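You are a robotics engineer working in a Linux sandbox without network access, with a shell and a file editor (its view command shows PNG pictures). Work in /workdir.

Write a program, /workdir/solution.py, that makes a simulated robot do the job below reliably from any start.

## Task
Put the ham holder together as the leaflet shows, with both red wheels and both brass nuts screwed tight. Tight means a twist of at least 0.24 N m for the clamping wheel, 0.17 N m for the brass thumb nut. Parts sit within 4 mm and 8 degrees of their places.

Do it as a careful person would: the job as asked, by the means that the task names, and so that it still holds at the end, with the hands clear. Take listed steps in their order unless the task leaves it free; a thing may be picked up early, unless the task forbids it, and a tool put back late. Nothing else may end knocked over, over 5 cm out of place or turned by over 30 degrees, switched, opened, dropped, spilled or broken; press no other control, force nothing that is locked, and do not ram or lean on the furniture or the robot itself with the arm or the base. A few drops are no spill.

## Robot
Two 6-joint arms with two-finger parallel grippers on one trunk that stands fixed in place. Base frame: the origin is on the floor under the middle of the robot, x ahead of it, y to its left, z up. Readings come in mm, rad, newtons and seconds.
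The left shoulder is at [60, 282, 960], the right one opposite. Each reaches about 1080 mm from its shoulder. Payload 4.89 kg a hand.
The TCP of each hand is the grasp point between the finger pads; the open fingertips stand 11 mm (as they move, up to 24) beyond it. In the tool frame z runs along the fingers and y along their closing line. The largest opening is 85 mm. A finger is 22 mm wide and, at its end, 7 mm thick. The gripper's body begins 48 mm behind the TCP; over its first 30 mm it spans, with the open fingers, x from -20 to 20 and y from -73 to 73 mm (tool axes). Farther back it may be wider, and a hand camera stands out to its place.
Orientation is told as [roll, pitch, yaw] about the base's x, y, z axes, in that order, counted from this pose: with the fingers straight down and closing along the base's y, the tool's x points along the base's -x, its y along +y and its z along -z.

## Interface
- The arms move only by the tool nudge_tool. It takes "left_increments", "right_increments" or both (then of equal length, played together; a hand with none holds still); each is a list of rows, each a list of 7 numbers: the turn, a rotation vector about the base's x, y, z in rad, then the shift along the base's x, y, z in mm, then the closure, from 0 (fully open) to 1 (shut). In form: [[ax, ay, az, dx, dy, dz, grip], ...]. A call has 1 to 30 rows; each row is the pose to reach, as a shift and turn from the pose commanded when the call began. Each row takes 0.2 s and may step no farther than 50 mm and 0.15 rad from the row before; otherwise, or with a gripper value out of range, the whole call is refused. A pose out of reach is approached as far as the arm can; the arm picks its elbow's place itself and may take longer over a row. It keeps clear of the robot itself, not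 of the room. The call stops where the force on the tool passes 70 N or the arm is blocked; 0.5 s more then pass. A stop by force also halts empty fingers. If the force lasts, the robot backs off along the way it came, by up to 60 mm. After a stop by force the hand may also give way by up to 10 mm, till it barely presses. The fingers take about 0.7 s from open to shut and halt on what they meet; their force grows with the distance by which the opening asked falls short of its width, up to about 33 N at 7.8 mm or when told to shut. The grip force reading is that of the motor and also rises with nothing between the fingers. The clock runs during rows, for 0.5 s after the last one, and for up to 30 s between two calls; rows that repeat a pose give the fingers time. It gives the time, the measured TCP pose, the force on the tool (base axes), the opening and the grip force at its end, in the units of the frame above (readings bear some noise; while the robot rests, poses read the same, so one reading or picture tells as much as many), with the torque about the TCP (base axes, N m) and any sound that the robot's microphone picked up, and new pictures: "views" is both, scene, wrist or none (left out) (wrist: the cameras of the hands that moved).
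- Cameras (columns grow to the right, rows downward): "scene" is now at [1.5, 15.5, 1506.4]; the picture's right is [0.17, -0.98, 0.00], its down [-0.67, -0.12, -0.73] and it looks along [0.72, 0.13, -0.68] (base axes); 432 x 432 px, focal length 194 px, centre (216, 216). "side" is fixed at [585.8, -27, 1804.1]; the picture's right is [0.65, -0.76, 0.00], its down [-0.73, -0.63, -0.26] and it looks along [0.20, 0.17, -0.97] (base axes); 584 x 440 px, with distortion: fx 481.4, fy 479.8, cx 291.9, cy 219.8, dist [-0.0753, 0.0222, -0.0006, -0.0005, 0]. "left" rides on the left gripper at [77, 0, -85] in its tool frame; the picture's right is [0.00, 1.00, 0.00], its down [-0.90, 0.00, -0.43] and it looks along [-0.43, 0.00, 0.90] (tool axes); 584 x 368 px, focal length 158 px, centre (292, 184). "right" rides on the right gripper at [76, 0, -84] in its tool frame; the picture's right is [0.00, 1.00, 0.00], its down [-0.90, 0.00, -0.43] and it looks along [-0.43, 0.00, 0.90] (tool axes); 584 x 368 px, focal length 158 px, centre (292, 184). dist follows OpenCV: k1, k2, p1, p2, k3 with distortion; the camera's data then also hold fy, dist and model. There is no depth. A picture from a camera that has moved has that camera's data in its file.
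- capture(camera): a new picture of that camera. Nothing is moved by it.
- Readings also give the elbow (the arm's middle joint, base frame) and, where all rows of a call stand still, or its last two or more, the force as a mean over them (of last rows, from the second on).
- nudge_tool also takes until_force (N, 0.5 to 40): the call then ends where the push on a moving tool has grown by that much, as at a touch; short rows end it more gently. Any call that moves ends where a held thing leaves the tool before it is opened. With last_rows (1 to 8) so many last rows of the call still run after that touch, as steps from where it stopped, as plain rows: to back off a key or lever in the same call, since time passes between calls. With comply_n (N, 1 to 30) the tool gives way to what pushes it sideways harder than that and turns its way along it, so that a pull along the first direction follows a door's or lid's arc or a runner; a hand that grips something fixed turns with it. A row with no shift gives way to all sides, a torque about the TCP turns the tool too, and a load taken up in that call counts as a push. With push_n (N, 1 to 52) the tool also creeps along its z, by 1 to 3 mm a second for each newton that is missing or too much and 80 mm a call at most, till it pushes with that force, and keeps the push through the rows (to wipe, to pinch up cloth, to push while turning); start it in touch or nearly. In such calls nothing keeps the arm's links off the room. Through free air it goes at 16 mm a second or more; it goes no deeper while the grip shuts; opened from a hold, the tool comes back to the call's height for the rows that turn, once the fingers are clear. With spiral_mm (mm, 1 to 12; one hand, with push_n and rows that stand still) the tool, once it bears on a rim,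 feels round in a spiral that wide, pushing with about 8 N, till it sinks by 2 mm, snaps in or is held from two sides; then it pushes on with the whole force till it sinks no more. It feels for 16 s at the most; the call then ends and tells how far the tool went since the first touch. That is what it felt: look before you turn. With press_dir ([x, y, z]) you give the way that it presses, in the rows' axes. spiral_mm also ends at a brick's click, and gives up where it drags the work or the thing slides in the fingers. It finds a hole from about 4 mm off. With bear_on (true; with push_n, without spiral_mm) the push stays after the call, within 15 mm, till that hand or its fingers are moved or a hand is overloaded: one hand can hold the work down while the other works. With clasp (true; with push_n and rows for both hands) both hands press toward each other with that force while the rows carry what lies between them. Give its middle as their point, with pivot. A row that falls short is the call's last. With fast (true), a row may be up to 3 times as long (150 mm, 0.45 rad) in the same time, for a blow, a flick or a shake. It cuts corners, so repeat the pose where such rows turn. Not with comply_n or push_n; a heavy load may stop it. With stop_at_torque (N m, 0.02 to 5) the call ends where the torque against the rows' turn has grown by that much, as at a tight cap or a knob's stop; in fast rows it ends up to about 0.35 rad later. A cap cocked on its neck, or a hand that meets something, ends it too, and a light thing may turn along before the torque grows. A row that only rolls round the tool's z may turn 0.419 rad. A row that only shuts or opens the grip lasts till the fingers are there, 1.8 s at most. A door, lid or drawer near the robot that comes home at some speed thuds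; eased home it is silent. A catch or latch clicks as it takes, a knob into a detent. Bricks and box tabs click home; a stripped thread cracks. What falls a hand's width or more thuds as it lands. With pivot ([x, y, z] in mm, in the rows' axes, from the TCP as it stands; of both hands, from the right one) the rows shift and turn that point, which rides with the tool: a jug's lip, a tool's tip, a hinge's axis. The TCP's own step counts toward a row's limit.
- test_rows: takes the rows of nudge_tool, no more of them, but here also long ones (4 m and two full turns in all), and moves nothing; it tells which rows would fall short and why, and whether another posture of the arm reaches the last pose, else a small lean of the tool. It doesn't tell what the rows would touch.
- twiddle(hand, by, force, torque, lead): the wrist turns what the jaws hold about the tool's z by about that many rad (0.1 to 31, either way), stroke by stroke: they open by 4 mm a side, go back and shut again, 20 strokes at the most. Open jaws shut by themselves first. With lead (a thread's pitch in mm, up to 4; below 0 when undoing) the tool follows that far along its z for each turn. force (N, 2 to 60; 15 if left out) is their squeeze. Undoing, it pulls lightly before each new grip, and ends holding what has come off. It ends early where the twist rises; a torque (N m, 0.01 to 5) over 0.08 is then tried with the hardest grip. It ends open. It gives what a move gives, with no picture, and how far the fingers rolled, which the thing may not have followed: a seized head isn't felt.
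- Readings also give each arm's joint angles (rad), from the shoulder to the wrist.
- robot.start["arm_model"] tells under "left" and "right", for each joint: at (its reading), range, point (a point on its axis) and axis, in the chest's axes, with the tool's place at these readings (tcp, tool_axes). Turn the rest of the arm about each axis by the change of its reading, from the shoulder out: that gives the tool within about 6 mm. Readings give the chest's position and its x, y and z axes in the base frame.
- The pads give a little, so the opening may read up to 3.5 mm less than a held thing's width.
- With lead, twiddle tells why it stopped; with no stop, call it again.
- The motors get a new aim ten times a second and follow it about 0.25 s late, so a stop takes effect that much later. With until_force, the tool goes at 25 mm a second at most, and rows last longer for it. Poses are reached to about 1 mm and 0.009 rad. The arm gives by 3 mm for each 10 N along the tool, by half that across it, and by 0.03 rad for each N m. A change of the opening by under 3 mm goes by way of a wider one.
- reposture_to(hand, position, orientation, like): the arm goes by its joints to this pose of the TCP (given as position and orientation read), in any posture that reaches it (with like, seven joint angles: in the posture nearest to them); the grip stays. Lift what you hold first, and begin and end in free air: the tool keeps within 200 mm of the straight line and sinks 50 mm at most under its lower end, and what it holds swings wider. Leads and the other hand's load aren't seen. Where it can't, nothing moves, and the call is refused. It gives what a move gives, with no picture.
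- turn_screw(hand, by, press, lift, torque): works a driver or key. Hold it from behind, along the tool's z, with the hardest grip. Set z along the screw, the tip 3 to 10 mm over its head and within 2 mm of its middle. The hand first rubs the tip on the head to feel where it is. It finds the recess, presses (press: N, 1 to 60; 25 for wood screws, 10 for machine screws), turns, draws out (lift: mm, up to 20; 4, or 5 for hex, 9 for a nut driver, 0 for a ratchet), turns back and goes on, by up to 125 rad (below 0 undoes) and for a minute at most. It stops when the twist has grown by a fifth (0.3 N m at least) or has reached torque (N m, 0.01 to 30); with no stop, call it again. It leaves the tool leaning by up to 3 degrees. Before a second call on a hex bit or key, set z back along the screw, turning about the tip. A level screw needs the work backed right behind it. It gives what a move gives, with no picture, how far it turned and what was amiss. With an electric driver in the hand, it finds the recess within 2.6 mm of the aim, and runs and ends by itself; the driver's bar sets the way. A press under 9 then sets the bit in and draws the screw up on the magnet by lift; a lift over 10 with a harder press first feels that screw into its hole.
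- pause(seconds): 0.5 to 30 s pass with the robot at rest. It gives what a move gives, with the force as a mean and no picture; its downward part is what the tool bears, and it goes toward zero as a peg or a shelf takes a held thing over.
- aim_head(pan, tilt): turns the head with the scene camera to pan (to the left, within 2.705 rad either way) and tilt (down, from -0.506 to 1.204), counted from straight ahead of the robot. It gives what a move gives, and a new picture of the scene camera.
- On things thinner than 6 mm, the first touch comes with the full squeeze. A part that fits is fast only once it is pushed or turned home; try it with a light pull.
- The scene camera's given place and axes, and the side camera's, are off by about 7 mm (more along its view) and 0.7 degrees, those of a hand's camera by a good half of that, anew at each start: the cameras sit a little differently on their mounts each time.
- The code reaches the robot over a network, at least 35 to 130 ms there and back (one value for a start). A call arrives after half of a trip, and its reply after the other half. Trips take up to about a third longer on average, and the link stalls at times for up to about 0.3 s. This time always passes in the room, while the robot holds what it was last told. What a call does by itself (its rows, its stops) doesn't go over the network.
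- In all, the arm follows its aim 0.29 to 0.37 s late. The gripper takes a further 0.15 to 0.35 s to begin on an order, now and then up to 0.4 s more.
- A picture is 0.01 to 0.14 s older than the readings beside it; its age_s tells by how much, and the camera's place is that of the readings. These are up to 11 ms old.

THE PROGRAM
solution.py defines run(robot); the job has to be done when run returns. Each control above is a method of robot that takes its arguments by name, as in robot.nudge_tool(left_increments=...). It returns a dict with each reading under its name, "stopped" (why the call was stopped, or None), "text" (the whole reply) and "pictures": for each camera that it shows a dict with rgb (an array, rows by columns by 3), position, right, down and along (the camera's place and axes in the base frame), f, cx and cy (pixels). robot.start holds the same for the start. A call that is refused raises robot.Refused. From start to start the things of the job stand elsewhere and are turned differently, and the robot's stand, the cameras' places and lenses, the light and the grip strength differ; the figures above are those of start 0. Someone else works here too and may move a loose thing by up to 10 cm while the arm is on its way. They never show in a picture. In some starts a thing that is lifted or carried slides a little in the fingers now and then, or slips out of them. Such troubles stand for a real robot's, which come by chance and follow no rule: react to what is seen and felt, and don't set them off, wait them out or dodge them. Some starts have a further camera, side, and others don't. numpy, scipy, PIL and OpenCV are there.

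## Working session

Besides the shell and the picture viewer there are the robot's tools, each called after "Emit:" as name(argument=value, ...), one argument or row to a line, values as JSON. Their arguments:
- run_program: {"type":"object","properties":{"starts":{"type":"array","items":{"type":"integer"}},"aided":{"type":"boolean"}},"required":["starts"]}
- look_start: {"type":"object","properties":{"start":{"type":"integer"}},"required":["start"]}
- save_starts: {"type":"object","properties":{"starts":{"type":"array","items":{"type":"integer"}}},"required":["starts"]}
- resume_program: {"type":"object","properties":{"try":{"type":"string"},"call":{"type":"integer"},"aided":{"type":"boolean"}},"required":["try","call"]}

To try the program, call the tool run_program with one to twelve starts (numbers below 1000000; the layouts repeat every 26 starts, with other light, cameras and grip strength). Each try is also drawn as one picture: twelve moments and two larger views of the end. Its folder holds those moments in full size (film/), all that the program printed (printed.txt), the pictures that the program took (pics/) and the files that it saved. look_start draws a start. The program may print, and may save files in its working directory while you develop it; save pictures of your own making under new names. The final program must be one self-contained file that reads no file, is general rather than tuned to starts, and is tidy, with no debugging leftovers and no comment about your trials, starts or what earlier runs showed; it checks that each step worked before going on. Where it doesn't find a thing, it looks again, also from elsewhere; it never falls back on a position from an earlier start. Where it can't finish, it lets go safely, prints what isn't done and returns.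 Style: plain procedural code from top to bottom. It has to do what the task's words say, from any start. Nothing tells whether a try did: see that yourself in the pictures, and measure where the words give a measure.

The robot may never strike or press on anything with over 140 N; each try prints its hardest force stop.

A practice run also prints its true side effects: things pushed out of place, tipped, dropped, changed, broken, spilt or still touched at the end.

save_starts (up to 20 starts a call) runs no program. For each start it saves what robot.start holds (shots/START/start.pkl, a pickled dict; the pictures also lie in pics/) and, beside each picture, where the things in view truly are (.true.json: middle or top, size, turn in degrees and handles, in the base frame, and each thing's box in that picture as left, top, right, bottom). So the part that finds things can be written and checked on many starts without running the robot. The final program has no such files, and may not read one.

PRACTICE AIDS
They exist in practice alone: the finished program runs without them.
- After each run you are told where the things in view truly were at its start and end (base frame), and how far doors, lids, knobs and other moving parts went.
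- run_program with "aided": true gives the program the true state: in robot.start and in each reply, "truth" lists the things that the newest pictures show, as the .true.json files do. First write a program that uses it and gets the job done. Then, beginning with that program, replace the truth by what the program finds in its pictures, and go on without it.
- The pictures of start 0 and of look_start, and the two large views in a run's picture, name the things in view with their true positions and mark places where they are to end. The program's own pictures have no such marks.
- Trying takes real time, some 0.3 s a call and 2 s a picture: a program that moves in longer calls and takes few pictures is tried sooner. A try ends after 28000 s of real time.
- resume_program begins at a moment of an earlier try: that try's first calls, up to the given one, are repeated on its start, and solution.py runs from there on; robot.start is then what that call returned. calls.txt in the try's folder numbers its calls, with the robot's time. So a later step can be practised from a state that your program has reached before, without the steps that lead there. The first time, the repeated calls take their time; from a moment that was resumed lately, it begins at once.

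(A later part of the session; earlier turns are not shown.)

```bash
cd /workdir && cat src/b_vision.py src/d_motion.py
```

```text
# ---------------------------------------------------------------- what the program knows

HANDS = ("left", "right")
NOMINAL_TABLE = 740.0
state = {}       # robot, newest readings, table height, camera mounts, map of the table
things = {}      # name -> dict(kind, T, hand that holds it or None, fitted)


def thing(kind, T):
    return dict(kind=kind, T=T, hand=None, fitted=False, astray=False, tried=[], glimpse=None, weighs=np.zeros(6))


def assembly():
    return [own for own in things.values() if own["fitted"]]


def cloud_of_things(*without):
    """Points all over the things that no hand holds."""
    clouds = [moved(own["T"], SHAPES[own["kind"]]["cloud"]) for own in things.values()
              if not own["hand"] and not any(own is other for other in without)]
    return np.vstack([np.zeros((0, 3)), *clouds])


# ---------------------------------------------------------------- pictures

def camera_pose(picture):
    T = pose(picture["position"])
    T[:3, :3] = Rotation.from_matrix(np.c_[picture["right"], picture["down"], picture["along"]]).as_matrix()
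    return T


def make_view(hand, picture, gap):
    told = camera_pose(picture)
    return dict(hand=hand, told=told, pose=told @ inv(state["mount"][hand]), gap=gap, f=picture["f"],
                centre=np.array([picture["cx"], picture["cy"]]) - 0.5,
                rgb=cv2.GaussianBlur(picture["rgb"].astype(np.float32), (0, 0), 0.6),
                fingers=[planes_of(solid) for solid in finger_solids(gap)])


def camera_of(view):
    return view["told"] @ state["correction"][view["hand"]]


def project(view, points):
    """Pixels of points, and whether they lie within the picture."""
    local = moved(inv(camera_of(view)), points)
    pixel = view["centre"] + view["f"] * local[..., :2] / np.maximum(local[..., 2:], 1.0)
    size = np.array(view["rgb"].shape[1::-1])
    return pixel, (local[..., 2] > 20) & (pixel > 2).all(-1) & (pixel < size - 3).all(-1)


def sample(image, pixels):
    pixels = np.asarray(pixels, np.float32)
    if pixels.ndim == 2:
        return sample(image, pixels[:, None])[:, 0]
    return cv2.remap(image, pixels[..., 0], pixels[..., 1], cv2.INTER_LINEAR, borderMode=cv2.BORDER_REPLICATE)


def behind(points, eye, solids, margin):
    """Which points the solids, grown by margin, hide from the eye."""
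    hidden = np.zeros(len(points), bool)
    for planes in solids:
        a = points @ planes[:, :3].T + planes[:, 3] - margin
        b = planes[:, :3] @ eye + planes[:, 3] - margin
        s = a / (a - b + 1e-12)
        enters = np.where((a > 0) & (b <= 0), s, 0).max(1)
        leaves = np.where((a <= 0) & (b > 0), s, 1).min(1)
        hidden |= (enters < leaves) & ~((a > 0) & (b > 0)).any(1)
    return hidden


def in_sight(view, points, own, others):
    """Which points of the thing own are in the picture and not hidden by it, the fingers or others."""
    eye = camera_of(view)[:3, 3]
    seen = project(view, points)[1]
    if not seen.any():
        return seen
    aim = unit(points[seen] - eye)
    index = np.flatnonzero(seen)
    blockers = [(view["pose"], view["fingers"], 1.0)]
    for other in [own] + [o for o in others if o is not own]:
        model = SHAPES[other["kind"]]
        middle = middle_of(other) - eye
        near = length(np.cross(aim, middle)).min() < np.hypot(model["radius"], model["height"] / 2)
        if near and not model["hollow"]:
            blockers.append((other["T"], model["planes"], -0.15 if other is own else -0.5))
    for T, solids, margin in blockers:
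        index = index[~behind(moved(inv(T), points[index]), moved(inv(T), eye), solids, margin)]
    seen[:] = False
    seen[index] = True
    return seen


def visible_edges(view, own, others):
    """The edge samples of a thing that show in a view: rows of its model, and which are outline."""
    edges = SHAPES[own["kind"]]["edges"]
    to_eye = moved(inv(own["T"]), camera_of(view)[:3, 3]) - edges[:, :3]
    a, b = (to_eye * edges[:, 6:9]).sum(1), (to_eye * edges[:, 9:12]).sum(1)
    rim = ~edges[:, 9:12].any(1)
    outline = np.where(rim, a > 0, a * b < 0)
    crease = (a > 0) & (b > 0) & ((edges[:, 6:9] * edges[:, 9:12]).sum(1) < 0.75)
    index = np.flatnonzero(outline | crease)
    index = index[in_sight(view, moved(own["T"], edges[index, :3]), own, others)]
    edges, outline = edges[index], outline[index]
    if outline.any() and not outline.all():
        pixel = project(view, moved(own["T"], edges[:, :3]))[0]
        apart = outline | (cKDTree(pixel[outline]).query(pixel)[0] > 3)
        edges, outline = edges[apart], outline[apart]
    return edges, outline


def match_edges(view, own, edges, span):
    """For each edge sample, the picture's edge found across it within about span pixels."""
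    points = moved(own["T"], edges[:, :3])
    pixel = project(view, points)[0]
    step = project(view, points + 0.1 * edges[:, 3:6] @ own["T"][:3, :3].T)[0] - pixel
    along = unit(step)
    across = np.c_[-along[:, 1], along[:, 0]]
    s = np.arange(-span - 1.5, span + 1.51, 0.25)
    line = pixel[:, None] + s[:, None] * across[:, None]
    profile = sum(sample(view["rgb"], line + w * along[:, None]) for w in (-0.8, 0, 0.8)) / 3
    slope, s = length(profile[:, 4:] - profile[:, :-4]), s[2:-2]
    peak = (slope[:, 1:-1] >= slope[:, 2:]) & (slope[:, 1:-1] > slope[:, :-2])
    merit = peak * np.minimum(slope[:, 1:-1], 60) * np.exp(-0.5 * (s[1:-1] / span) ** 2)
    best = merit.argmax(1) + 1
    contrast = slope[np.arange(len(best)), best] * (merit.max(1) > 0)
    share = np.clip(slope - 0.7 * contrast[:, None], 0, None) * (abs(s - s[best, None]) < 1.01)
    offset = (share * s).sum(1) / (share.sum(1) + 1e-9)
    extent = np.minimum(length(step) * 10 * edges[:, 12], 3.0)
    return dict(points=points, across=across, offset=offset, extent=extent,
                sure=np.clip((contrast - 4) / 16, 0, 1))


def slopes(view, match, frame):
    """Change of the matched samples' offsets as they shift along and turn about the axes of frame."""
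    camera = camera_of(view)
    local = moved(inv(camera), match["points"])
    n = match["across"]
    grad = np.c_[n, -(n * local[:, :2]).sum(1) / local[:, 2]] * view["f"] / local[:, 2:]
    grad = grad @ camera[:3, :3].T @ frame[:3, :3]
    return np.c_[grad, np.cross(moved(inv(frame), match["points"]), grad)]


def robust_step(J, offset, weight, stiffness, strain, scale):
    """Weighted least squares that discounts outliers, with springs to a first guess."""
    x = np.zeros(J.shape[1])
    for _ in range(8):
        w = weight / (1 + ((offset - J @ x) / scale) ** 2)
        H = J.T @ (J * w[:, None]) + np.diag(stiffness)
        x = np.linalg.solve(H, J.T @ (w * offset) - stiffness * strain)
    return x


LYING = (30, 30, 0.01, 1e-4, 1e-4, 0.5)      # freedom of a thing that lies flat: x, y, z and the turns
PLAY = (0.4, 0.4, 1e-3, 1e-5, 1e-5, 0.008)   # that of a part in its place
ON_PINS = (0.3, 0.3, 2, 0.004, 0.004, 0.003)  # that of one on the way there
PERCHED = (20, 20, 8, 1e-4, 1e-4, 0.5)       # that of one that lies on something
ASKEW = (20, 20, 10, 0.2, 0.2, 0.3)          # that of one that leans on something


def best_of(fits):
    return max(fits, key=lambda f: f[0])


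def fit(group, views, freedom=LYING, frame=None, spans=(6, 4, 2.5, 1.5, 1.5), focus=np.inf):
    """Move things as one till their edges meet those in the views; returns the share of outline found.

    freedom tells how far they may shift along and turn about the axes of frame. Edges farther
    than focus from its origin count less.
    """
    frame = pose(group[0]["T"][:3, 3]) if frame is None else frame
    stiffness, strain = 1 / np.array(freedom, float) ** 2, np.zeros(6)
    quality = 0.0
    for span in spans:
        rows = []
        for view, own in product(views, group):
            edges, outline = visible_edges(view, own, things.values())
            if len(edges) > 3:
                m = match_edges(view, own, edges, span)
                nearness = 1 / (1 + (length(m["points"] - frame[:3, 3]) / focus) ** 3)
                rows.append(np.c_[slopes(view, m, frame), m["offset"], m["sure"], m["extent"], outline, nearness])
        if not rows:
            return 0.0
        rows = np.vstack(rows)
        J, (offset, sure, extent, outline, nearness) = rows[:, :6], rows[:, 6:].T
        x = robust_step(J, offset, sure * extent * nearness * (0.3 + 0.7 * outline), stiffness, strain, span / 3.5)
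        strain += x
        for own in group:
            own["T"] = frame @ pose(x[:3], x[3:]) @ inv(frame) @ own["T"]
        found = (abs(offset - J @ x) < 0.9) * np.minimum(2 * sure, 1)
        quality = (found * extent * outline).sum() / ((extent * outline).sum() + 5)
    return quality


def fit_from(T, own, views, *freedom, **options):
    """Fit one thing, beginning at the pose T; returns the share of outline found and its pose."""
    own["T"] = T
    return fit([own], views, *freedom, **options), own["T"]


def calibrate(views, spans):
    """Fit the cameras' mounts, the table's height and the places of all things to the views at once."""
    lying = [own for own in things.values() if own["kind"] != "dowel"]
    size = 13 + 3 * len(lying)
    stiffness = 1 / np.array(2 * [6, 6, 10, 0.02, 0.02, 0.02] + [30] + len(lying) * [30, 30, 0.5]) ** 2
    strain = np.zeros(size)
    for span in spans:
        rows = []
        for view in views:
            first = 6 * HANDS.index(view["hand"])
            for k, own in enumerate(lying):
                edges, outline = visible_edges(view, own, things.values())
                if len(edges) > 3:
                    m = match_edges(view, own, edges, span)
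                    J = np.zeros((len(edges), size))
                    J[:, first:first + 6] = -slopes(view, m, camera_of(view))
                    J[:, [13 + 3 * k, 14 + 3 * k, 12, 15 + 3 * k]] = \
                        slopes(view, m, pose(own["T"][:3, 3]))[:, [0, 1, 2, 5]]
                    rows.append(np.c_[J, m["offset"], m["sure"] * m["extent"] * (0.3 + 0.7 * outline)])
        rows = np.vstack(rows)
        x = robust_step(rows[:, :size], rows[:, -2], rows[:, -1], stiffness, strain, span / 3.5)
        strain[:13] += x[:13]
        for hand, dx in zip(HANDS, x[:12].reshape(2, 6)):
            state["correction"][hand] = state["correction"][hand] @ pose(dx[:3], dx[3:])
        state["table"] += x[12]
        for own, (dx, dy, turn) in zip(lying, x[13:].reshape(-1, 3)):
            own["T"] = pose((dx, dy, x[12])) @ own["T"] @ flat(0, 0, 0, turn)


# ---------------------------------------------------------------- the arms

class Trouble(Exception):
    """A step went wrong; the message says how."""


SIDE = {"left": 1, "right": -1}
SHOULDER = {hand: np.array([60.0, 420.0 * side, 960.0]) for hand, side in SIDE.items()}
ARM_SPAN, WRIST_OFFSET, WRIST_LINK, HAND_LENGTH, FULL_GAP = 817.0, 133.0, 100.0, 242.0, 85.3
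STEEPEST = 1.1      # the hand is never tilted further from upright


def reading(hand, name):
    return np.array(state["readings"][f"{hand}_{name}"], float)


def hand_pose(hand):
    T = pose(reading(hand, "position"))
    T[:3, :3] = Rotation.from_euler("xyz", reading(hand, "orientation")).as_matrix()
    return T


def load_of(hand):
    return next((own for own in things.values() if own["hand"] == hand), None)


def command(control, **arguments):
    try:
        reply = getattr(state["robot"], control)(**arguments)
    except state["robot"].Refused as refusal:
        raise Trouble(f"the robot refused a move: {refusal}") from None
    state["readings"].update(reply)
    why = reply["stopped"] or ""
    state["knocks"] += "passed its limit" in why or "blocked" in why
    for own in things.values():
        if own["hand"]:
            own["T"] = hand_pose(own["hand"]) @ own["in_hand"]
            if "left the tool" in why or reading(own["hand"], "finger_gap") < own["gap"] - 4:
                own.update(hand=None, astray=True, T=flat(*own["T"][:2, 3], state["table"], heading_of(own["T"])))
                raise Trouble("it has slipped out of the fingers")
    return reply


def felt(hand):
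    """The force and torque on a hand at rest."""
    command("pause", seconds=0.5)
    return np.r_[reading(hand, "ft_force"), reading(hand, "torque")]


def look(hand):
    picture = state["robot"].capture(camera=hand)["pictures"][hand]
    return make_view(hand, picture, float(reading(hand, "finger_gap")))


def raised(T, height):
    return pose((0, 0, height)) @ T


def way(corners, step):
    """Poses along a path. The yaw is never taken the short way round, where the wrist has its stop."""
    coordinates = [np.r_[T[:3, 3], turn_of(flat(0, 0, 0, -yaw_of(T)) @ T)[:2], yaw_of(T)] for T in corners]
    poses = []
    for a, b in zip(coordinates, coordinates[1:]):
        n = int(max(length(b[:3] - a[:3]) / step, length(b[3:] - a[3:]) / 0.125)) + 1
        poses += [flat(*c[:3], c[5]) @ pose(turn=(c[3], c[4], 0)) for c in np.linspace(a, b, n + 1)[1:]]
    return poses


def follow(hand, poses, **options):
    """Take a hand through poses; returns why it stopped, or None."""
    while poses:
        here, batch, poses = hand_pose(hand), poses[:28], poses[28:]
        if length(batch[0][:3, 3] - here[:3, 3]) > 49 or length(turn_of(batch[0] @ inv(here))) > 0.148:
            return "it fell short"
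        rows = [[*turn_of(T @ inv(here)).tolist(), *(T - here)[:3, 3].tolist(), state["grip"][hand]]
                for T in batch]
        stopped = command("nudge_tool", **{f"{hand}_increments": rows}, **options)["stopped"]
        if stopped:
            return stopped
    return None


def move(hand, *corners, step=40, **options):
    """Move a hand along straight lines."""
    return follow(hand, way([hand_pose(hand), *corners], step), **options)


def set_opening(hand, opening):
    """Open or shut the fingers; returns the gap they come to."""
    state["grip"][hand] = float(np.clip(1 - opening / FULL_GAP, 0, 1))
    command("nudge_tool", **{f"{hand}_increments": [[0.0] * 6 + [state["grip"][hand]]] * 2})
    return float(reading(hand, "finger_gap"))


def home_in(hand, goal, tolerance=0.55):
    """Correct the hand till it, or the underside of what it holds, stands at goal.

    The arm moves in steps of about a millimetre and half a degree, which sets the tolerance.
    """
    load = load_of(hand)
    point = load["in_hand"][:3, 3] if load else np.zeros(3)
    for _ in range(5):
        here = hand_pose(hand)
        error = moved(goal, point) - moved(here, point)
        if abs(turn_of(goal @ inv(here))).max() > 0.007:
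            move(hand, goal, step=10)
        elif abs(error * (1, 1, 0.6)).max() > tolerance:
            move(hand, pose(error) @ here, step=10)
        else:
            return


# ---------------------------------------------------------------- reach and room

def arm_at(hand, H):
    """For a pose of the hand: the joints from wrist to shoulder, the reach to spare and the wrist's roll."""
    shoulder, wrist = SHOULDER[hand], moved(H, [0, 0, HAND_LENGTH])
    x, y, _ = wrist - shoulder
    heading = np.arctan2(y, x) + SIDE[hand] * np.arcsin(min(1, WRIST_OFFSET / np.hypot(x, y)))
    across = np.array([-np.sin(heading), np.cos(heading), 0])
    link = unit(np.cross(across, H[:3, 2]))
    housing = wrist - WRIST_LINK * link
    forearm = housing + SIDE[hand] * WRIST_OFFSET * across
    roll = np.arctan2(-H[:3, 1] @ link, H[:3, 0] @ link)
    return [wrist, housing, forearm, shoulder], ARM_SPAN - length(forearm - shoulder), roll


def spare_reach(hand, H):
    """How much farther the arm could stretch at this pose; below 0 it is not to be used."""
    (_, housing, forearm, _), spare, roll = arm_at(hand, H)
    wound_up = abs(roll) > 2.9 or abs(yaw_of(H)) > 3.08 or abs(roll - yaw_of(H)) > 2
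    near_singular = tilt_of(H) > STEEPEST or abs(unit(forearm - housing) @ H[:3, 2]) > 0.83
    return -100.0 if wound_up or near_singular else spare - 4


def spare_upright(x, y, z):
    """The same for the left hand, upright, at many points at once."""
    shoulder = SHOULDER["left"]
    level = np.sqrt(ARM_SPAN ** 2 - (z + HAND_LENGTH - shoulder[2]) ** 2)
    return np.hypot(level + WRIST_LINK, WRIST_OFFSET) - np.hypot(x - shoulder[0], y - shoulder[1]) - 4


def drawn_in(hand, H):
    """The pose, drawn toward the shoulder as far as is needed to reach it."""
    for _ in range(3):
        joints, spare, _ = arm_at(hand, H)
        if spare >= 6:
            break
        H = pose(unit((joints[3] - joints[2]) * (1, 1, 0)) * (6 - spare)) @ H
    return H


def obstacles(*without):
    return np.vstack([cloud_of_things(*without), state["leaflet"]])


def lowest_of(T, model):
    return moved(T, model["corners"])[:, 2].min()


def distance_to(T, model, cloud, limit=30.0):
    """The distance from a model at pose T to a cloud of points, up to limit."""
    local = moved(inv(T), cloud[cloud[:, 2] > lowest_of(T, model) - limit])
    near = ((local > model["corners"].min(0) - limit) & (local < model["corners"].max(0) + limit)).all(1)
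    if not near.any():
        return limit
    return min(limit, *(-depth_in(planes, local[near]).max() for planes in model["planes"]))


def room(hand, H, gap, cloud):
    """The least distance from the hand and its arm to a cloud of points; below 0 they meet."""
    model = hand_model(round(gap))
    if lowest_of(H, model) < state["table"] - 1:
        return -1.0
    least = distance_to(H, model, cloud)
    joints = arm_at(hand, H)[0]
    for a, b in zip(joints, joints[1:]):
        lowest = min(a[2], b[2]) - 55
        high = cloud[cloud[:, 2] > lowest - 30] - a
        share = np.clip(high @ (b - a) / length(b - a) ** 2, 0, 1)
        least = min(least, lowest - state["table"], length(high - share[:, None] * (b - a)).min(initial=99) - 55)
    return least


def free_way(hand, goal, gap):
    """The corners of the lowest way to goal that keeps clear of everything: out, up, across and down."""
    load, cloud, start = load_of(hand), obstacles(), hand_pose(hand)

    def room_at(H):
        if not load:
            return room(hand, H, gap, cloud)
        T, model = H @ load["in_hand"], SHAPES[load["kind"]]
        return min(room(hand, H, gap, cloud), distance_to(T, model, cloud), lowest_of(T, model) - state["table"])

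    def clear(a, b, least):
        return all(room_at(drawn_in(hand, H)) > least for H in way([a, b], 12))

    tight = min(3, room_at(start) - 1.5, room_at(goal) - 1.5)
    exits = [start, start @ flat(0, 0, 45)] + [pose(step) @ start for r in (25, 50, 90) for step in ring(r, 8, n=8)]
    for out in exits:
        if out is not start and not clear(start, out, tight):
            continue
        for margin, rise in product((20 if load else 22, 6), range(0, 300, 9)):
            z = max(out[2, 3], goal[2, 3]) + rise
            up, across = (raised(T, z - T[2, 3]) for T in (out, goal))
            if room_at(drawn_in(hand, up)) > margin and clear(across, up, margin) and clear(out, up, tight) \
                    and clear(across, goal, tight):
                corners = [start, out, up, across, goal]
                return [b for a, b in zip(corners, corners[1:]) if abs(a - b).max() > 1e-3]
    raise Trouble("there is no free way for the hand")


def travel(hand, goal, opening=None):
    """Take a hand to goal, or as near to it as the arm reaches."""
    corners = free_way(hand, goal, max(float(reading(hand, "finger_gap")), opening or 0))
    if opening is not None:
        state["grip"][hand] = 1 - opening / FULL_GAP
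    poses = [drawn_in(hand, H) for H in way([hand_pose(hand), *corners], 30 if load_of(hand) else 40)]
    stopped = move(hand, *poses, step=48)
    if stopped or length((hand_pose(hand) - drawn_in(hand, goal))[:3, 3]) > 15:
        raise Trouble(f"the {hand} hand did not get through")


def park(hand):
    place = flat(500, 560 * SIDE[hand], state["table"] + 280)
    if length((hand_pose(hand) - place)[:3, 3]) > 20:
        travel(hand, place)
```

```bash
cd /workdir && cat src/e_grasps.py
```

```text
# ---------------------------------------------------------------- ways to hold the parts

def grasp(x, y, z, yaw, width, tilt=0.0, twist=0.0, lean=0.0, slack=9.0, back=45.0, cost=0.0):
    """A grasp with the fingertips at (x, y, z) of a part, closing across yaw.

    tilt turns the hand about its closing line and lean about the line across that. With twist the
    hand comes in askew and the part swings round as the fingers shut. slack is the room left on
    either side of the part and back the distance from which the hand goes in.
    """
    hold = flat(x, y, z + 11 * np.sin(abs(tilt)), yaw) @ pose(turn=(lean, tilt, 0)) \
        @ flat(0, 0, tip_reach(width))
    take = flat(x, y, 0, twist) @ flat(-x, -y, 0) @ hold
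    opening = FULL_GAP if twist else width + 2 * slack
    return dict(hold=hold, take=take, width=width, opening=opening, twist=twist, back=flat(0, 0, back),
                cost=cost + 12 * abs(tilt) + 60 * abs(twist))


def in_frame(frame, chosen):
    return dict(chosen, hold=frame @ chosen["hold"], take=frame @ chosen["take"])


def both_ways(x, y, z, yaw, width, tilts=(0,), **more):
    return [grasp(x, y, z, yaw + turn, width, np.radians(tilt), **more) for turn in (0, np.pi) for tilt in tilts]


def all_round(z, width, tilts=(0,), **more):
    return [g for yaw in np.arange(12) * np.pi / 12 for g in both_ways(0, 0, z, yaw, width, tilts, **more)]


TILTS = (0, -15, 15, -30, 30, 45)
DISH_GRASPS = [grasp(59.8 * np.cos(a), 59.8 * np.sin(a), 8, a + side * ACROSS, 4, lean=side * 0.49, slack=4.5, back=35)
               for a in np.arange(18) * np.pi / 9 for side in (1, -1)]

# For putting a part in its place:
FITTING_GRASPS = {
    "dish": DISH_GRASPS,
    "cradle": both_ways(0, 0, -0.3, ACROSS, 40, slack=7, back=35),
    "wheel": all_round(5, 34, slack=7, back=35),
    "nut": all_round(5, 24.2, slack=7, back=32),
    "dowel": all_round(19, 12, back=32),
    "post": [grasp(-5, 0, 80, np.pi, 40, back=50), grasp(-5, 0, 80, 0, 40, back=50, cost=2)],
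    "arm": [grasp(8, 0, 3, np.pi, 40), grasp(8, 0, 3, 0, 40, cost=2)],
    "saddle": both_ways(0, 0, 2.5, ACROSS, 28),
    "bar": both_ways(0, 0, 7, ACROSS, 28, back=35),
}

# For moving it to another spot on the table:
SHIFTING_GRASPS = {
    "dish": DISH_GRASPS,
    "cradle": both_ways(0, 0, -0.3, ACROSS, 40, slack=7, back=35)
    + [g for y in (-38, 38) for g in both_ways(0, y, 0.5, ACROSS, 40, TILTS, back=55, cost=15)],
    "wheel": all_round(4, 34, (0, 20, 40), slack=6),
    "nut": all_round(3, 24.2, (0, 20, 40), slack=6),
    "dowel": all_round(19, 12, (0, 20, 40)),
    "post": both_ways(0, 0, 86, 0, 40, TILTS, back=55)
    + [grasp(end * 22, 0, 50, (1 - end) * ACROSS, 40, tilt, twist, back=60, cost=10)
       for end in (1, -1) for tilt in (0.8, 1.0) for twist in np.arange(-9, 10) * 0.11],
    "arm": both_ways(-17, 0, 3, 0, 40, TILTS) + both_ways(15, 0, 3, 0, 40, TILTS, cost=8)
    + [g for y in (-36, 36) for g in both_ways(-50, y, 3, ACROSS, 32, TILTS, back=70, cost=8)],
    "saddle": [g for y in (-45, 0, 45) for g in both_ways(0, y, 2.5, ACROSS, 28, TILTS, cost=abs(y) / 5)],
    "bar": both_ways(0, 0, 5, ACROSS, 28, TILTS)
    + [g for y in (-30, 30) for g in both_ways(0, y, 2, ACROSS, 28, TILTS, cost=8)],
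}

# For pinching it however it lies: a point between two faces, the way across them and the width there.
X, Y, Z = np.eye(3)
RADII = ring(1, 0)[:12]
PINCHES = {
    "dish": [],
    "cradle": [((0, y, z), X, 40) for y, z in ((0, 2), (-30, 2), (30, 2), (-55, 18), (55, 18))]
    + [((0, y, 2), Z, 4) for y in (-26, 0, 26)],
    "wheel": [((0, 0, 13), across, 34) for across in RADII] + [((0, 0, 10), Z, 20)],
    "nut": [((0, 0, 10), across, 24.2) for across in RADII] + [((0, 0, 8), Z, 16)],
    "dowel": [((0, 0, z), across, 12) for across in RADII for z in (10, 22)] + [((0, 0, 16), Z, 32)],
    "post": [((x, 0, z), Y, 40) for x, z in ((0, 95), (0, 15), (-30, 55), (30, 55))],
    "arm": [((x, 0, 10), Y, 40) for x in (-17, 5, 25)] + [((-50, y, 10), X, 32) for y in (-36, 36)],
    "saddle": [((0, y, 10), X, 28) for y in (-55, -28, 0, 28, 55)]
    + [((0, 0, 7.4), Z, 14.8), ((0, -50, 13), Z, 26), ((0, 50, 13), Z, 26)],
    "bar": [((0, y, z), across, width) for y, z in ((0, 18.5), (-50, 2.5), (50, 2.5))
            for across, width in ((X, 28), (Z, 5))] + [((0, y, 10), X, 28) for y in (-26, 26)],
}


# ---------------------------------------------------------------- the leaflet's steps

def leaflet_step(name, on, place, entry, rests=0.0, pitch=None, torque=None):
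    """The part name goes to a place on the part on.

    entry is the height over that place at which it meets its first pin. A threaded part rests
    on its thread at about the height rests, and is then screwed down to torque.
    """
    return dict(name=name, on=on, place=flat(*place), entry=entry, rests=rests, pitch=pitch, torque=torque)


WHEEL, NUT = dict(rests=7.5, pitch=1.25, torque=0.24), dict(rests=6.0, pitch=1.0, torque=0.17)
STEPS = [
    leaflet_step("dish", "board", (BOSS_X, 0, 24), 21),
    leaflet_step("cradle", "board", (BOSS_X, 0, 27), 18),
    leaflet_step("wheel 1", "board", (BOSS_X, 0, 31), 14, **WHEEL),
    leaflet_step("post", "board", (POST_X, 0, 24), 145),
    leaflet_step("dowel", "post", (-HOLE_X, 0, 94), 16),
    leaflet_step("arm", "board", (POST_X, 0, 134), 35),
    leaflet_step("wheel 2", "board", (POST_X + HOLE_X, 0, 154), 15, **WHEEL),
    leaflet_step("saddle", "arm", (ARM_STUD_X, 0, 20), 44),
    leaflet_step("bar", "arm", (ARM_STUD_X, 0, 46), 18),
    leaflet_step("nut 1", "arm", (ARM_STUD_X, -ARM_STUD_Y, 51), 13, **NUT),
    leaflet_step("nut 2", "arm", (ARM_STUD_X, ARM_STUD_Y, 51), 13, **NUT),
]


def place_of(job):
    return things[job["on"]]["T"] @ job["place"]


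def goal_of(own):
    """The place of a part that is being fitted, with the turn chosen for it."""
    return place_of(own["job"]) @ flat(0, 0, 0, own["turn"])


# ---------------------------------------------------------------- choosing grasps and places

def grasp_room(hand, H, chosen, cloud):
    """The room for the hand at a grasp and on its way in; below 0 if it is out of reach."""
    back = H @ chosen["back"]
    if spare_reach(hand, H) < 0 or spare_reach(hand, back) < 0:
        return -1.0
    least = 30.0
    for T, gap in ((H, chosen["opening"]), (H, chosen["width"]), (back, chosen["opening"])):
        least = min(least, room(hand, T, gap, cloud)) if least > 0 else least
    return least


def usable_grasps(hand, own, T, grasps, cloud):
    """The grasps that a hand can take of a part at T, with their costs, the best first."""
    model = SHAPES[own["kind"]]
    itself, found = moved(T, model["cloud"]), []
    for chosen in grasps:
        H = T @ chosen["take"]
        tries = sum(abs(take - chosen["take"]).max() < 0.1 and abs(then - T).max() < 6 for take, then in own["tried"])
        around = grasp_room(hand, H, chosen, cloud) if tries < 2 else -1
        if around > 2.5 and (model["hollow"] or distance_to(H, hand_model(round(chosen["opening"])), itself) > 2):
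            ease = min(around, 12) + min(spare_reach(hand, H), 20) / 4
            found.append((chosen["cost"] + 15 * tries + abs(yaw_of(H)) - ease, chosen))
    return sorted(found, key=lambda f: f[0])


def plan_fitting(own, T, job):
    """The best grasp of a part at T for putting it in its place and its turn there, or None."""
    if pitch_of(own["kind"], T):
        return None
    cloud, goal = obstacles(own), place_of(job)
    turns = np.arange(0, 2 * np.pi - 0.1, max(SHAPES[own["kind"]]["period"], np.pi / 6))
    plans = []
    for cost, chosen in usable_grasps("left", own, T, FITTING_GRASPS[own["kind"]], cloud)[:6]:
        for turn in turns:
            H = goal @ flat(0, 0, 0, turn) @ chosen["hold"]
            spare = spare_reach("left", raised(H, job["entry"] + 8))
            around = grasp_room("left", H, chosen, cloud) if spare > 0 else -1
            if around > 1:
                plans.append((cost + abs(yaw_of(H)) - min(around, 6) - min(spare, 20) / 4, chosen, turn))
    return min(plans, key=lambda p: p[0])[1:] if plans else None


def free_places(own, rest):
    """Poses on the table with room for a part that lies as rest does, the best first.

    With each come its cost and the left hand's lack of reach there.
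    """
    space, model = free_space(own), SHAPES[own["kind"]]
    spots = MAP[::6, ::6][space[::6, ::6] > 25]
    lack = np.maximum(0, 15 - spare_upright(spots[:, 0], spots[:, 1], state["table"] + model["height"] + 70))
    places = []
    for turn in np.arange(-6, 6) * np.pi / 6:
        T = flat(0, 0, 0, heading_of(own["T"]) + turn) @ rest
        outline = moved(T, model["cloud"][::len(model["cloud"]) // 150 + 1])
        around = at_map(space, spots[:, None] + outline).min(1)
        cost = 0.5 * lack + 0.03 * length((spots - own["T"][:3, 3])[:, :2]) + 2 * abs(turn) \
            - 0.5 * np.minimum(around, 45)
        places += [(cost[k], lack[k], pose(spots[k]) @ T) for k in np.flatnonzero((around > 14) & (lack < 150))]
    return sorted(places, key=lambda p: p[0])


MIDRIBS = {"saddle": (7.4, 14.8), "bar": (18.5, 5.0), "cradle": (2.0, 4.0)}      # height and thickness at mid-length
TIPPING = 0.9      # a long part that is leaned by this much falls on its next face


@lru_cache(maxsize=None)
def righting_grasps(kind, pitch):
    """Grasps of a toppled part from which the hand can turn it back by a quarter.

    A long part is taken from above and leaned over. Any other is taken aslant and swung about the closing line.
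    """
    rest, height = raised(toppled(kind, pitch), -state["table"]), SHAPES[kind]["height"]
    top, width = moved(rest, SHAPES[kind]["corners"])[:, 2].max(), FITTING_GRASPS[kind][0]["width"]
    if kind not in MIDRIBS:
        grasps = [g for share, depth in product((0.1, 0.25), (9, 6)) for g in both_ways(
            rest[0, 2] * height * share, 0, max(0.3, top / 2 - depth), 0, width, (-35, -30, -15, 0, 30, 55, 60),
            slack=7, back=40, cost=-depth)]
    elif pitch == np.pi:
        grasps = both_ways(0, 50 * (kind == "bar"), top - 8, ACROSS, width, slack=4.5, back=35)
    else:
        z, thickness = MIDRIBS[kind]
        grasps = both_ways(moved(rest, [0, 0, z])[0], 0, top - 9.5, ACROSS, thickness, slack=5, back=35)
    return [in_frame(inv(rest), g) for g in grasps]


def righted(kind, pitch):
    """The pose in which a toppled part is set down as it is turned back."""
    return toppled(kind, pitch - np.sign(pitch) * (TIPPING if kind in MIDRIBS else min(ACROSS, abs(pitch))))


def pinches(own):
    """Tight grasps from above of a part that lies askew or close to something else."""
    up, grasps = own["T"][2, :3], []
    for point, across, width in PINCHES[own["kind"]]:
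        if abs(up @ across) < 0.58:
            along = unit(np.cross(across, up))
            frame = pose(point)
            frame[:3, :3] = np.c_[along, across, np.cross(along, across)]
            grasps += [in_frame(frame, g) for x, depth in product((0, -6, 6), (2, 5, 8)) for g in both_ways(
                x, 0, -depth, 0, width, (0, -25, 25), slack=3.5, back=35,
                cost=abs(x) - depth + 30 * abs(up @ across) + abs(point[1]) / 8)]
    return grasps


def settable(grasps, T):
    """The grasps with which a part can be set down as it is at T."""
    return [g for g in grasps if tilt_of(T @ g["hold"]) < STEEPEST
            and lowest_of(T @ g["hold"], hand_model(round(g["opening"]))) > state["table"] - 1]


def leads_on(own, T, job):
    """Whether a part set down at T can then be taken for fitting or, if it is toppled, for righting."""
    kind, pitch = own["kind"], pitch_of(own["kind"], T)
    if abs(tilt_of(T) - abs(pitch)) > 0.1:
        return True
    if not pitch:
        return plan_fitting(own, T, job) is not None
    grasps = settable(righting_grasps(kind, pitch), righted(kind, pitch))
    return any(usable_grasps(hand, own, T, grasps, obstacles(own)) for hand in HANDS)


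def best_shift(own, job, grasps, rest):
    """The hand, grasp and place that best lead on to fitting a part once it lies as rest does, or None."""
    cloud, best, suits, places = obstacles(own), (np.inf, None), {}, free_places(own, rest)
    for hand in HANDS:
        for cost, chosen in usable_grasps(hand, own, own["T"], settable(grasps, rest), cloud)[:8]:
            for k, (place_cost, lack, T) in enumerate(places):
                if cost + place_cost >= best[0] or len(suits) > 40:
                    break
                if grasp_room(hand, T @ chosen["hold"], chosen, cloud) > 6:
                    if not lack and k not in suits:
                        suits[k] = leads_on(own, T, job)
                    if lack or suits[k]:
                        best = (cost + place_cost, (hand, chosen, T))
    return best[1]


def plan_shift(own, job):
    """The hand, grasp and place that bring a part nearer to standing where it can be taken for fitting.

    A part that can't be got at in the usual ways is first moved into the open as it lies.
    """
    kind, pitch = own["kind"], pitch_of(own["kind"], own["T"])
    plan = best_shift(own, job, righting_grasps(kind, pitch) if pitch else SHIFTING_GRASPS[kind], righted(kind, pitch))
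    for _ in range(5 * (pitch == np.pi and SHAPES[kind]["period"] == ROUND)):
        if not plan:
            own["T"] = own["T"] @ flat(0, 0, 0, np.pi / 3)
            plan = best_shift(own, job, righting_grasps(kind, pitch), righted(kind, pitch))
    plan = plan or best_shift(own, job, pinches(own), toppled(kind, pitch))
    if not plan:
        raise Trouble("neither hand can get at it")
    return plan


def plan_put_down(own):
    """The best place on the table for a part that a hand holds."""
    cloud = obstacles()
    for _, _, T in free_places(own, toppled(own["kind"], pitch_of(own["kind"], own["taken_at"]))):
        if grasp_room(own["hand"], T @ own["grasp"]["hold"], own["grasp"], cloud) > 6 \
                and spare_reach(own["hand"], T @ inv(own["in_hand"])) > 0:
            return T
    raise Trouble("there is no room to set it down")


# ---------------------------------------------------------------- choosing where the board goes

STUD_TO_MIDDLE, FOOT_SPREAD = 125.0, 170.0      # from the boss to the centre of friction, and the spread of that
HIGH_POINTS = np.array([(135, 0, 290), (165, 0, 215), (90, -60, 250), (90, 60, 250)])      # of the TCP, on the board


def trailed(slide, shift):
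    """Where the board (x and y of its boss, yaw) comes as its boss is drawn by shift: it swings in behind."""
    yaw = slide[..., 2]
    swing = (np.sin(yaw) * shift[..., 0] - np.cos(yaw) * shift[..., 1]) * STUD_TO_MIDDLE
    return slide + np.concatenate([shift, swing[..., None] / (FOOT_SPREAD ** 2 + STUD_TO_MIDDLE ** 2)], -1)


def on_slid_board(slide, points):
    x, y, yaw = np.moveaxis(slide, -1, 0)[..., None]
    u, v = points[:, 0] - BOSS_X, points[:, 1]
    return np.stack([x + u * np.cos(yaw) - v * np.sin(yaw), y + u * np.sin(yaw) + v * np.cos(yaw)], -1)


def slide_of(board):
    return np.array([*moved(board["T"], [BOSS_X, 0, 0])[:2], yaw_of(board["T"])])


def spare_over_board(slide):
    """The least reach that the left arm has to spare for the work on the board's far end."""
    x, y = np.moveaxis(on_slid_board(slide, HIGH_POINTS), -1, 0)
    return spare_upright(x, y, state["table"] + HIGH_POINTS[:, 2]).min(-1)


def plan_slide():
    """The first leg of the best way of two legs to draw the board into reach; None if it may as well stay."""
    start, space = slide_of(things["board"]), free_space(*assembly())
    sides = np.linspace(-1, 1, 25)
    outline = np.array([(200 * a, 75 * b) for s in sides for a, b in ((s, 1), (s, -1), (1, s), (-1, s))])
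    legs = np.array(list(product(np.arange(-120, 31, 15.0), np.arange(-50, 226, 25.0))))
    ways = np.array([(a, b) for a in legs for b in legs if a.any() or not b.any()])
    slide, tightest = np.tile(start, (len(ways), 1)), np.full(len(ways), 99.0)
    at_start = at_map(space, on_slid_board(start, outline))
    for leg in np.repeat([0, 1], 8):
        slide = trailed(slide, ways[:, leg] / 8)
        around = at_map(space, on_slid_board(slide, outline))
        tightest = np.minimum(tightest, (around - np.minimum(at_start - 3, 14)).min(1))
    cost = 0.04 * length(ways).sum(1) - np.minimum(spare_over_board(slide), 12) - 0.25 * np.minimum(around.min(1), 45) \
        - 4 * np.minimum(tightest, 0) + 100 * np.maximum(0, abs(slide[:, 2] - start[2]) - 0.3)
    stay = cost[~ways.any((1, 2))][0]
    return ways[cost.argmin(), 0] if cost.min() < stay - 4 else None
```

```bash
cd /workdir && cat src/f_steps.py
```

```text
# ---------------------------------------------------------------- taking and putting down

IN_FINGERS = (3, 0.3, 3, 0.003, 0.1, 0.005)      # freedom of a held part, in the hand's frame
SINKING = (0.1, 0.3, 4, 1e-5, 1e-5, 0.001)       # the same, if it is too small to swing
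STEADY = (1, 0.3, 1e-3, 1e-5, 1e-5, 0.002)       # the same, if it has neither sunk nor swung


def confirm(own, view):
    """Fit a loose part to a close view, and make sure that it is about where it was."""
    before = own["T"]
    quality = fit([own], [view], freedom_of(own))
    trace("  seen", quality, (own["T"] - before)[:3, 3], colour_share(own, [view]))
    if quality < 0.5 or length((own["T"] - before)[:3, 3]) > 8:
        own["T"] = before
        raise Trouble("it is not where it was")
    if own["kind"] == "post":
        seen = own["T"]
        own["T"] = seen @ flat(0, 0, 0, np.pi)
        other = fit([own], [view], spans=(1.5,))
        trace("  flipped", other)
        if other > quality + 0.03:
            raise Trouble("its holes lie the other way round")
        own["T"] = seen
    review([view])


def reach_round(hand, own, chosen):
    """Bring the open fingers round a part, where a last look shows it to be; returns the hand's goal."""
    own["tried"].append((chosen["take"], own["T"]))
    travel(hand, own["T"] @ chosen["take"] @ chosen["back"], chosen["opening"])
    confirm(own, look(hand))
    goal = own["T"] @ chosen["take"]
    if room(hand, goal, chosen["opening"], obstacles(own)) < 0:
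        raise Trouble("something is in the way of the fingers")
    home_in(hand, goal @ chosen["back"], 1.2)
    if move(hand, goal, step=8, until_force=5):
        raise Trouble("the fingers met something")
    home_in(hand, goal, 0.7)
    return goal


def draw_nearer(hand, own, chosen):
    """Hook a finger behind a part that lies too far off and askew to be gripped, and draw it round."""
    goal, cloud = reach_round(hand, own, chosen), obstacles(own)
    pull = unit(goal[:3, 1] * (1, 1, 0)) * np.sign(goal[:3, 1] @ (SHOULDER[hand] - goal[:3, 3]))
    far = next((d for d in (70, 50) if room(hand, pose(d * pull) @ goal, FULL_GAP, cloud) > 5), 30)
    move(hand, pose(far * pull) @ goal, step=4, until_force=8)
    eased = pose(-6 * pull) @ hand_pose(hand)
    move(hand, eased, eased @ chosen["back"], step=8, until_force=8)
    own["astray"] = True


def pick_up(hand, own, chosen):
    """Grasp a part, and find how it sits in the fingers."""
    goal = reach_round(hand, own, chosen)
    gap = set_opening(hand, 0)
    here = hand_pose(hand)
    trace("  gap", gap, reading(hand, "grip_force"), reading(hand, "ft_force"))
    if not -3.5 < gap - chosen["width"] < 3:
        raise Trouble("the fingers did not get it")
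    slide = (inv(here) @ goal)[0, 3] * (not chosen["twist"])
    before, view = slid(own["T"], here @ flat(slide, 0, 0) @ inv(chosen["hold"])), look(hand)
    quality, own["T"] = best_of(fit_from(before @ flat(x, 0, 0), own, [view], freedom_of(own), spans=(3, 2, 1.5))
                                for x in (range(-12, 13, 3) if chosen["twist"] else (0,)))
    trace("  in fingers", quality, (own["T"] - before)[:3, 3], np.degrees(yaw_of(own["T"] @ inv(before))))
    if quality < 0.45:
        raise Trouble("it does not sit in the fingers as it should")
    own.update(hand=hand, in_hand=inv(here) @ own["T"], gap=gap, grasp=chosen, quality=quality, taken_at=own["T"])


def slip_of(own, T):
    """How a held part at T has shifted and turned from where its grasp would have it, in the hand's frame."""
    return inv(hand_pose(own["hand"])) @ T @ own["grasp"]["hold"]


def check_hold(own, view):
    """Find how a part sits in the fingers now; returns whether it could be made out."""
    before, here, model = own["T"], hand_pose(own["hand"]), SHAPES[own["kind"]]
    small = is_small(own)
    freedom = SINKING if small else IN_FINGERS
    steady_quality, steady = fit_from(before, own, [view], STEADY, flat(*here[:3, 3], yaw_of(here)), spans=(2.5, 1.5))
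    quality, T = fit_from(before, own, [view], freedom, here, spans=(4, 2.5, 1.5, 1.5))
    if max(quality, steady_quality) < 0.8 * own["quality"]:
        slips = product((0,), range(0, -16, -3), (0,)) if small else product((-5, 0, 5), (0, -7, -14), (-0.2, 0, 0.2))
        quality, T = best_of([(quality + 0.05, T)] + [
            fit_from(here @ pose((x, 0, z), (0, swing, 0)) @ own["in_hand"], own, [view], freedom, here,
                     spans=(6, 4, 2.5, 1.5)) for x, z, swing in slips])
    apart = length(moved(T, model["corners"]) - moved(steady, model["corners"])).max()
    trace("  hold", steady_quality, (inv(here) @ steady @ inv(before) @ here)[:2, 3], "free", quality, apart, (inv(here) @ T @ inv(before) @ here)[:3, 3], np.degrees(turn_of(inv(here) @ T @ inv(before) @ here))[1], reading(own["hand"], "finger_gap"), slip_of(own, T)[2, 3])
    clearly_better = quality > max(steady_quality + 0.1, min(0.85 * own["quality"], steady_quality + 0.22))
    own["T"] = T if clearly_better and apart > 2.2 and slip_of(own, T)[2, 3] < 2.5 else steady
    own["in_hand"] = inv(here) @ own["T"]
    return max(quality, steady_quality) > 0.35


def holding_at(own, T):
    """The pose of the hand that has the part it holds at T."""
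    return T @ inv(own["in_hand"])


def let_go(own):
    """Open the fingers and draw them back; returns a view from there."""
    hand, own["hand"] = own["hand"], None
    set_opening(hand, own["grasp"]["opening"])
    move(hand, drawn_in(hand, hand_pose(hand) @ own["grasp"]["back"]), step=15)
    return look(hand)


def put_down(own, T):
    """Set a held part on the table; returns a view of it."""
    hand = own["hand"]
    travel(hand, holding_at(own, raised(T, 20)))
    view = look(hand)
    check_hold(own, view)
    review([view])
    if distance_to(T, SHAPES[own["kind"]], obstacles()) < 3:
        raise Trouble("its spot on the table is taken")
    if not move(hand, holding_at(own, raised(T, 12)), holding_at(own, raised(T, 5)), step=4, until_force=4):
        move(hand, holding_at(own, raised(T, -4)), step=1.5, until_force=3)
    trace("  down", (own["T"] - T)[:3, 3])
    own["T"] = slid(T, own["T"])
    return let_go(own)


# ---------------------------------------------------------------- seating a part on its pins

def refit_assembly(view, about):
    """Bring the assembly into line with a view, above all near the pose about."""
    T0 = things["board"]["T"]  # dev
    for play, spans in ((0.5, (3, 2, 1.5)), (5, (9, 6, 4, 2.5, 1.5))):
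        quality = fit(assembly(), [view], (play, play, 1e-3, 1e-5, 1e-5, 0.006 * play), pose(about[:3, 3]), spans, 60)
        trace("  assembly", quality, (things["board"]["T"] @ inv(T0) @ about - about)[:3, 3], np.degrees(yaw_of(things["board"]["T"] @ inv(T0))))
        if quality > 0.52:
            return
    if quality < 0.42:
        things["board"]["astray"] = True
        raise Trouble("the board is not where it was")


def height_of(own, job):
    """How high the higher of a part's holes stands over its place."""
    return moved(own["T"], HOLES.get(own["kind"], [(0, 0, 0)]))[:, 2].max() - place_of(job)[2, 3]


def on_pins(own, job):
    return length((own["T"] - place_of(job))[:2, 3]) < 12 and -4 < height_of(own, job) < job["entry"] + 1


def whole_periods(own):
    """The turn that leaves a part's looks as they are and brings it nearest to the turn chosen for its place."""
    off = yaw_of(inv(goal_of(own)) @ own["T"])
    return wrap(off, SHAPES[own["kind"]]["period"]) - off


def in_line(own, job):
    """Whether a part rests on its pins so that it need only go straight down."""
    off = inv(goal_of(own)) @ own["T"] @ flat(0, 0, 0, whole_periods(own))
    return on_pins(own, job) and length(off[:2, 3]) < 3.5 and abs(yaw_of(off)) < 0.12 and tilt_of(off) < 0.3


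def aside(line, k, radius):
    """The k-th in a row of poses that are strewn evenly round the pose line."""
    return line @ flat(radius * np.cos(2.4 * k), radius * np.sin(2.4 * k), 0, (0.005 + 0.001 * k) * np.sin(1.5 * k))


def ease_down(own, job, height, force, give=(0, 0, 0)):
    """Lower a part gently to a height over its place, or till it meets something; returns whether it did.

    give is a shift and a turn on the level to be made on the way.
    """
    here = hand_pose("left")
    start = flat(*(here[:3, 3] + (give[0], give[1], 0)), give[2]) @ pose(-here[:3, 3]) @ here
    stopped = move("left", start, raised(start, height - height_of(own, job)), step=1.2, until_force=force)
    trace("  lower", bool(stopped), height_of(own, job), (inv(goal_of(own)) @ own["T"])[:2, 3], np.degrees(turn_of(inv(goal_of(own)) @ own["T"])), reading("left", "ft_force"))
    return bool(stopped)


def sight_pins(own, job):
    """From above its pins, find how a part sits in the fingers and where the pins are."""
    travel("left", holding_at(own, raised(goal_of(own), job["entry"] + 18)))
    own["weighs"], view = felt("left"), look("left")
    if not check_hold(own, view):
        raise Trouble("it cannot be made out in the fingers")
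    refit_assembly(view, raised(place_of(job), job["entry"]))
    H, slip = holding_at(own, goal_of(own)), slip_of(own, own["T"])
    if tilt_of(slip) > 0.2 or slip[2, 3] < -8 or room("left", H, own["gap"], obstacles()) < -1.5 \
            or min(spare_reach("left", raised(H, h)) for h in (0, job["entry"] + 3)) < -3:
        raise Trouble("it has shifted too far in the fingers")


def enter(own, job):
    """Bring a held part over its pins and set it down here and there till they go into its holes."""
    for k in range(18):
        if k % 6 == 0:
            sight_pins(own, job)
            if move("left", holding_at(own, raised(goal_of(own), job["entry"] + 2.5)), step=2, until_force=3):
                trace("  early", height_of(own, job))
                own["in_hand"] = raised(own["in_hand"], min(0, job["entry"] - height_of(own, job)))
                move("left", raised(hand_pose("left"), 4), step=3)
        line = aside(goal_of(own), k, 0.6 * np.sqrt(k % 6) + 0.03 * k)
        home_in("left", holding_at(own, raised(line, job["entry"] + 2.5)))
        met = ease_down(own, job, job["entry"] - 4.5, 3)
        if own["kind"] in HOLES:
            check_hold(own, look("left"))
        if height_of(own, job) < job["entry"] - (3.2 if met else 2):
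            return
        move("left", raised(hand_pose("left"), job["entry"] + 4 - own["T"][2, 3] + place_of(job)[2, 3]), step=3)
    raise Trouble("it does not go over its pin")


def work_loose(own, job, line, stalls):
    """Free a caught edge: by turns, circle the part under a light press, or ease it up and level it a little aside."""
    line = raised(line, height_of(own, job))
    if stalls % 2 and tilt_of(own["T"]) < 0.025:
        circle = [pose(step) @ line for step in ring(0.9, -1.2, n=10)]
        move("left", *(holding_at(own, T) for T in (*circle, line)), step=3)
    else:
        move("left", raised(hand_pose("left"), 2.5), holding_at(own, raised(aside(line, stalls, 0.7), 3)), step=2)


def slide_down(own, job):
    """Lower a part along its pins till it bears, giving way to their push."""
    line, stalls, deepest = slid(goal_of(own), own["T"]), 0, height_of(own, job)
    while stalls < 16:
        height, push = height_of(own, job), felt("left") - own["weighs"]
        give = np.clip(push[[0, 1, 5]] * (0.12, 0.12, 0.02), (-1, -1, -0.01), (1, 1, 0.01))
        force = 3.5 + 0.03 * (job["entry"] - height) + 0.15 * stalls
        met = ease_down(own, job, max(height - 30, job["rests"] - 4), force, give)
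        if (met or height < 34) if own["kind"] in HOLES else stalls % 3 == 2:
            check_hold(own, look("left"))
        height = height_of(own, job)
        if height - job["rests"] < min(1.2 + 0.5 * stalls, 3.5):
            return
        if height < deepest - 3:
            stalls, deepest = 0, height
        line = flat(*(line + own["T"])[:2, 3] / 2, line[2, 3], yaw_of(goal_of(own)))
        if met or tilt_of(own["T"]) > 0.025:
            stalls += 1
            work_loose(own, job, line, stalls)
    raise Trouble("it sticks on its pin")


# ---------------------------------------------------------------- screwing

ROLL_LIMIT, ROLL_STEP = 2.85, 0.41


def wrist_roll():
    return reading("left", "joint angles")[-1]


def roll_hand(by, sink=0.0, rate=ROLL_STEP, **options):
    """Set the fingers, then turn the left hand about its axis; by is counted anticlockwise from above."""
    n, axis, grip = int(abs(by) / rate) + 1, hand_pose("left")[:3, 2], state["grip"]["left"]
    rows = [[*(axis * by * k / n).tolist(), 0.0, 0.0, float(-sink * k / n), grip] for k in range(n + 1)]
    return command("nudge_tool", left_increments=rows, **options)["stopped"]


def twist_home(job):
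    """Turn on in small steps from where a stroke met resistance; returns the twist once it is ample, else None.

    The pads slip over the knurl's ridges and pass on their full torque only as they meet a flat, so a
    weak grip is asked for less with each ridge. The thread is so stiff that the least turn back undoes it.
    """
    slipped = 0
    while wrist_roll() > -ROLL_LIMIT - 0.15:
        roll_hand(-0.03)
        wanted = job["torque"] * (1.1 + 0.6 * 0.965 ** slipped)
        twists = [reading("left", "torque")[2]]
        while len(twists) < 3 and np.mean(twists) > 0.9 * wanted:
            twists.append(felt("left")[5])
        trace("  twist", np.array(twists), wanted, wrist_roll(), reading("left", "finger_gap"))
        if np.mean(twists) > wanted:
            return np.mean(twists)
        slipped += twists[0] > 0.5 * job["torque"]
    return None


def screw_down(own, job):
    """Turn a wheel or nut down its thread, stroke by stroke, till it is tight; returns a view from above it."""
    chosen, lead = own["grasp"], job["pitch"] / (2 * np.pi)
    own.update(hand=None, to_turn=own["to_turn"] or job["rests"] / lead)
    for _ in range(14):
        state["grip"]["left"] = 1 - chosen["opening"] / FULL_GAP
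        roll_hand(ROLL_LIMIT - wrist_roll())
        here = hand_pose("left")
        error = moved(place_of(job), [0, 0, max(0, own["to_turn"] * lead) + chosen["hold"][2, 3]]) - here[:3, 3]
        lean = turn_of(flat(0, 0, 0, yaw_of(here)) @ inv(here))
        command("nudge_tool", left_increments=[[*lean.tolist(), *error.tolist(), state["grip"]["left"]]])
        state["grip"]["left"], before = 1.0, wrist_roll()
        last = own["to_turn"] < 2.5
        by = 2.8 if last else min(ROLL_LIMIT + before, own["to_turn"] - 1)
        sink = min(by, max(0, own["to_turn"])) * lead
        stopped = roll_hand(-by, sink, 0.1 if last else ROLL_STEP, stop_at_torque=0.14)
        trace("  stroke", own["to_turn"] - before + wrist_roll(), bool(stopped), error, reading("left", "ft_force"), reading("left", "torque"), reading("left", "finger_gap"))
        if abs(reading("left", "finger_gap") - chosen["width"]) > 3.5:
            raise Trouble("it has gone from its thread")
        own["to_turn"] -= before - wrist_roll()
        own["twist"] = twist_home(job) if stopped else None
        if own["twist"]:
            break
    else:
        raise Trouble("it does not come tight")
    set_opening("left", chosen["opening"])
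    move("left", drawn_in("left", hand_pose("left") @ chosen["back"]), step=15)
    roll_hand(-wrist_roll())
    return look("left")


# ---------------------------------------------------------------- sliding the board

DRAWN = (2, 2, 1e-3, 1e-5, 1e-5, 0.1)      # freedom of the board while the fingers hold its stud


def carry_along(before):
    """Move what is fitted to the board as the board has moved from the pose before."""
    board = things["board"]
    for own in assembly():
        if own is not board:
            own["T"] = board["T"] @ inv(before) @ own["T"]


def slide_board():
    """Draw the board by the stud on its boss to where the left hand reaches all of it."""
    board, hold = things["board"], grasp(BOSS_X, 0, 33.5, ACROSS, 8, slack=8, back=35)
    holding = False
    for _ in range(10):
        leg = plan_slide()
        if leg is None:
            break
        if not holding:
            travel("left", board["T"] @ hold["hold"] @ hold["back"], hold["opening"])
            refit_assembly(look("left"), board["T"] @ flat(BOSS_X, 0, STUD_TOP))
            if move("left", board["T"] @ hold["hold"], step=8, until_force=5):
                raise Trouble("the fingers met something")
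            home_in("left", board["T"] @ hold["hold"], 1.2)
            holding = 4 < set_opening("left", 0) < 11
            if not holding:
                raise Trouble("the fingers did not get the board's stud")
        leg = leg * min(1, 90 / length(leg))
        before, slide = board["T"], slide_of(board)
        for _ in range(8):
            slide = trailed(slide, leg / 8)
        T = flat(*slide[:2], before[2, 3], slide[2]) @ flat(-BOSS_X, 0, 0)
        stopped = move("left", T @ hold["hold"], step=12)
        board["T"] = pose((hand_pose("left") - T @ hold["hold"])[:3, 3] * (1, 1, 0)) @ T
        carry_along(before)
        before, view = board["T"], look("left")
        quality = fit([board], [view], DRAWN, before @ flat(BOSS_X, 0, 0), (10, 8, 6, 4, 2.5, 1.5))
        carry_along(before)
        trace("  slid", leg, stopped, quality, slide_of(board)[:2] - slide[:2], np.degrees(slide_of(board)[2] - slide[2]), reading("left", "ft_force"), reading("left", "finger_gap"), spare_over_board(slide_of(board)))
        if stopped or quality < 0.5:
            board["astray"] = True
            raise Trouble("the board did not follow")
        review([view])
    if holding:
        set_opening("left", hold["opening"])
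        move("left", hand_pose("left") @ hold["back"], step=15)
        refit_assembly(look("left"), board["T"] @ flat(BOSS_X, 0, STUD_TOP))
```

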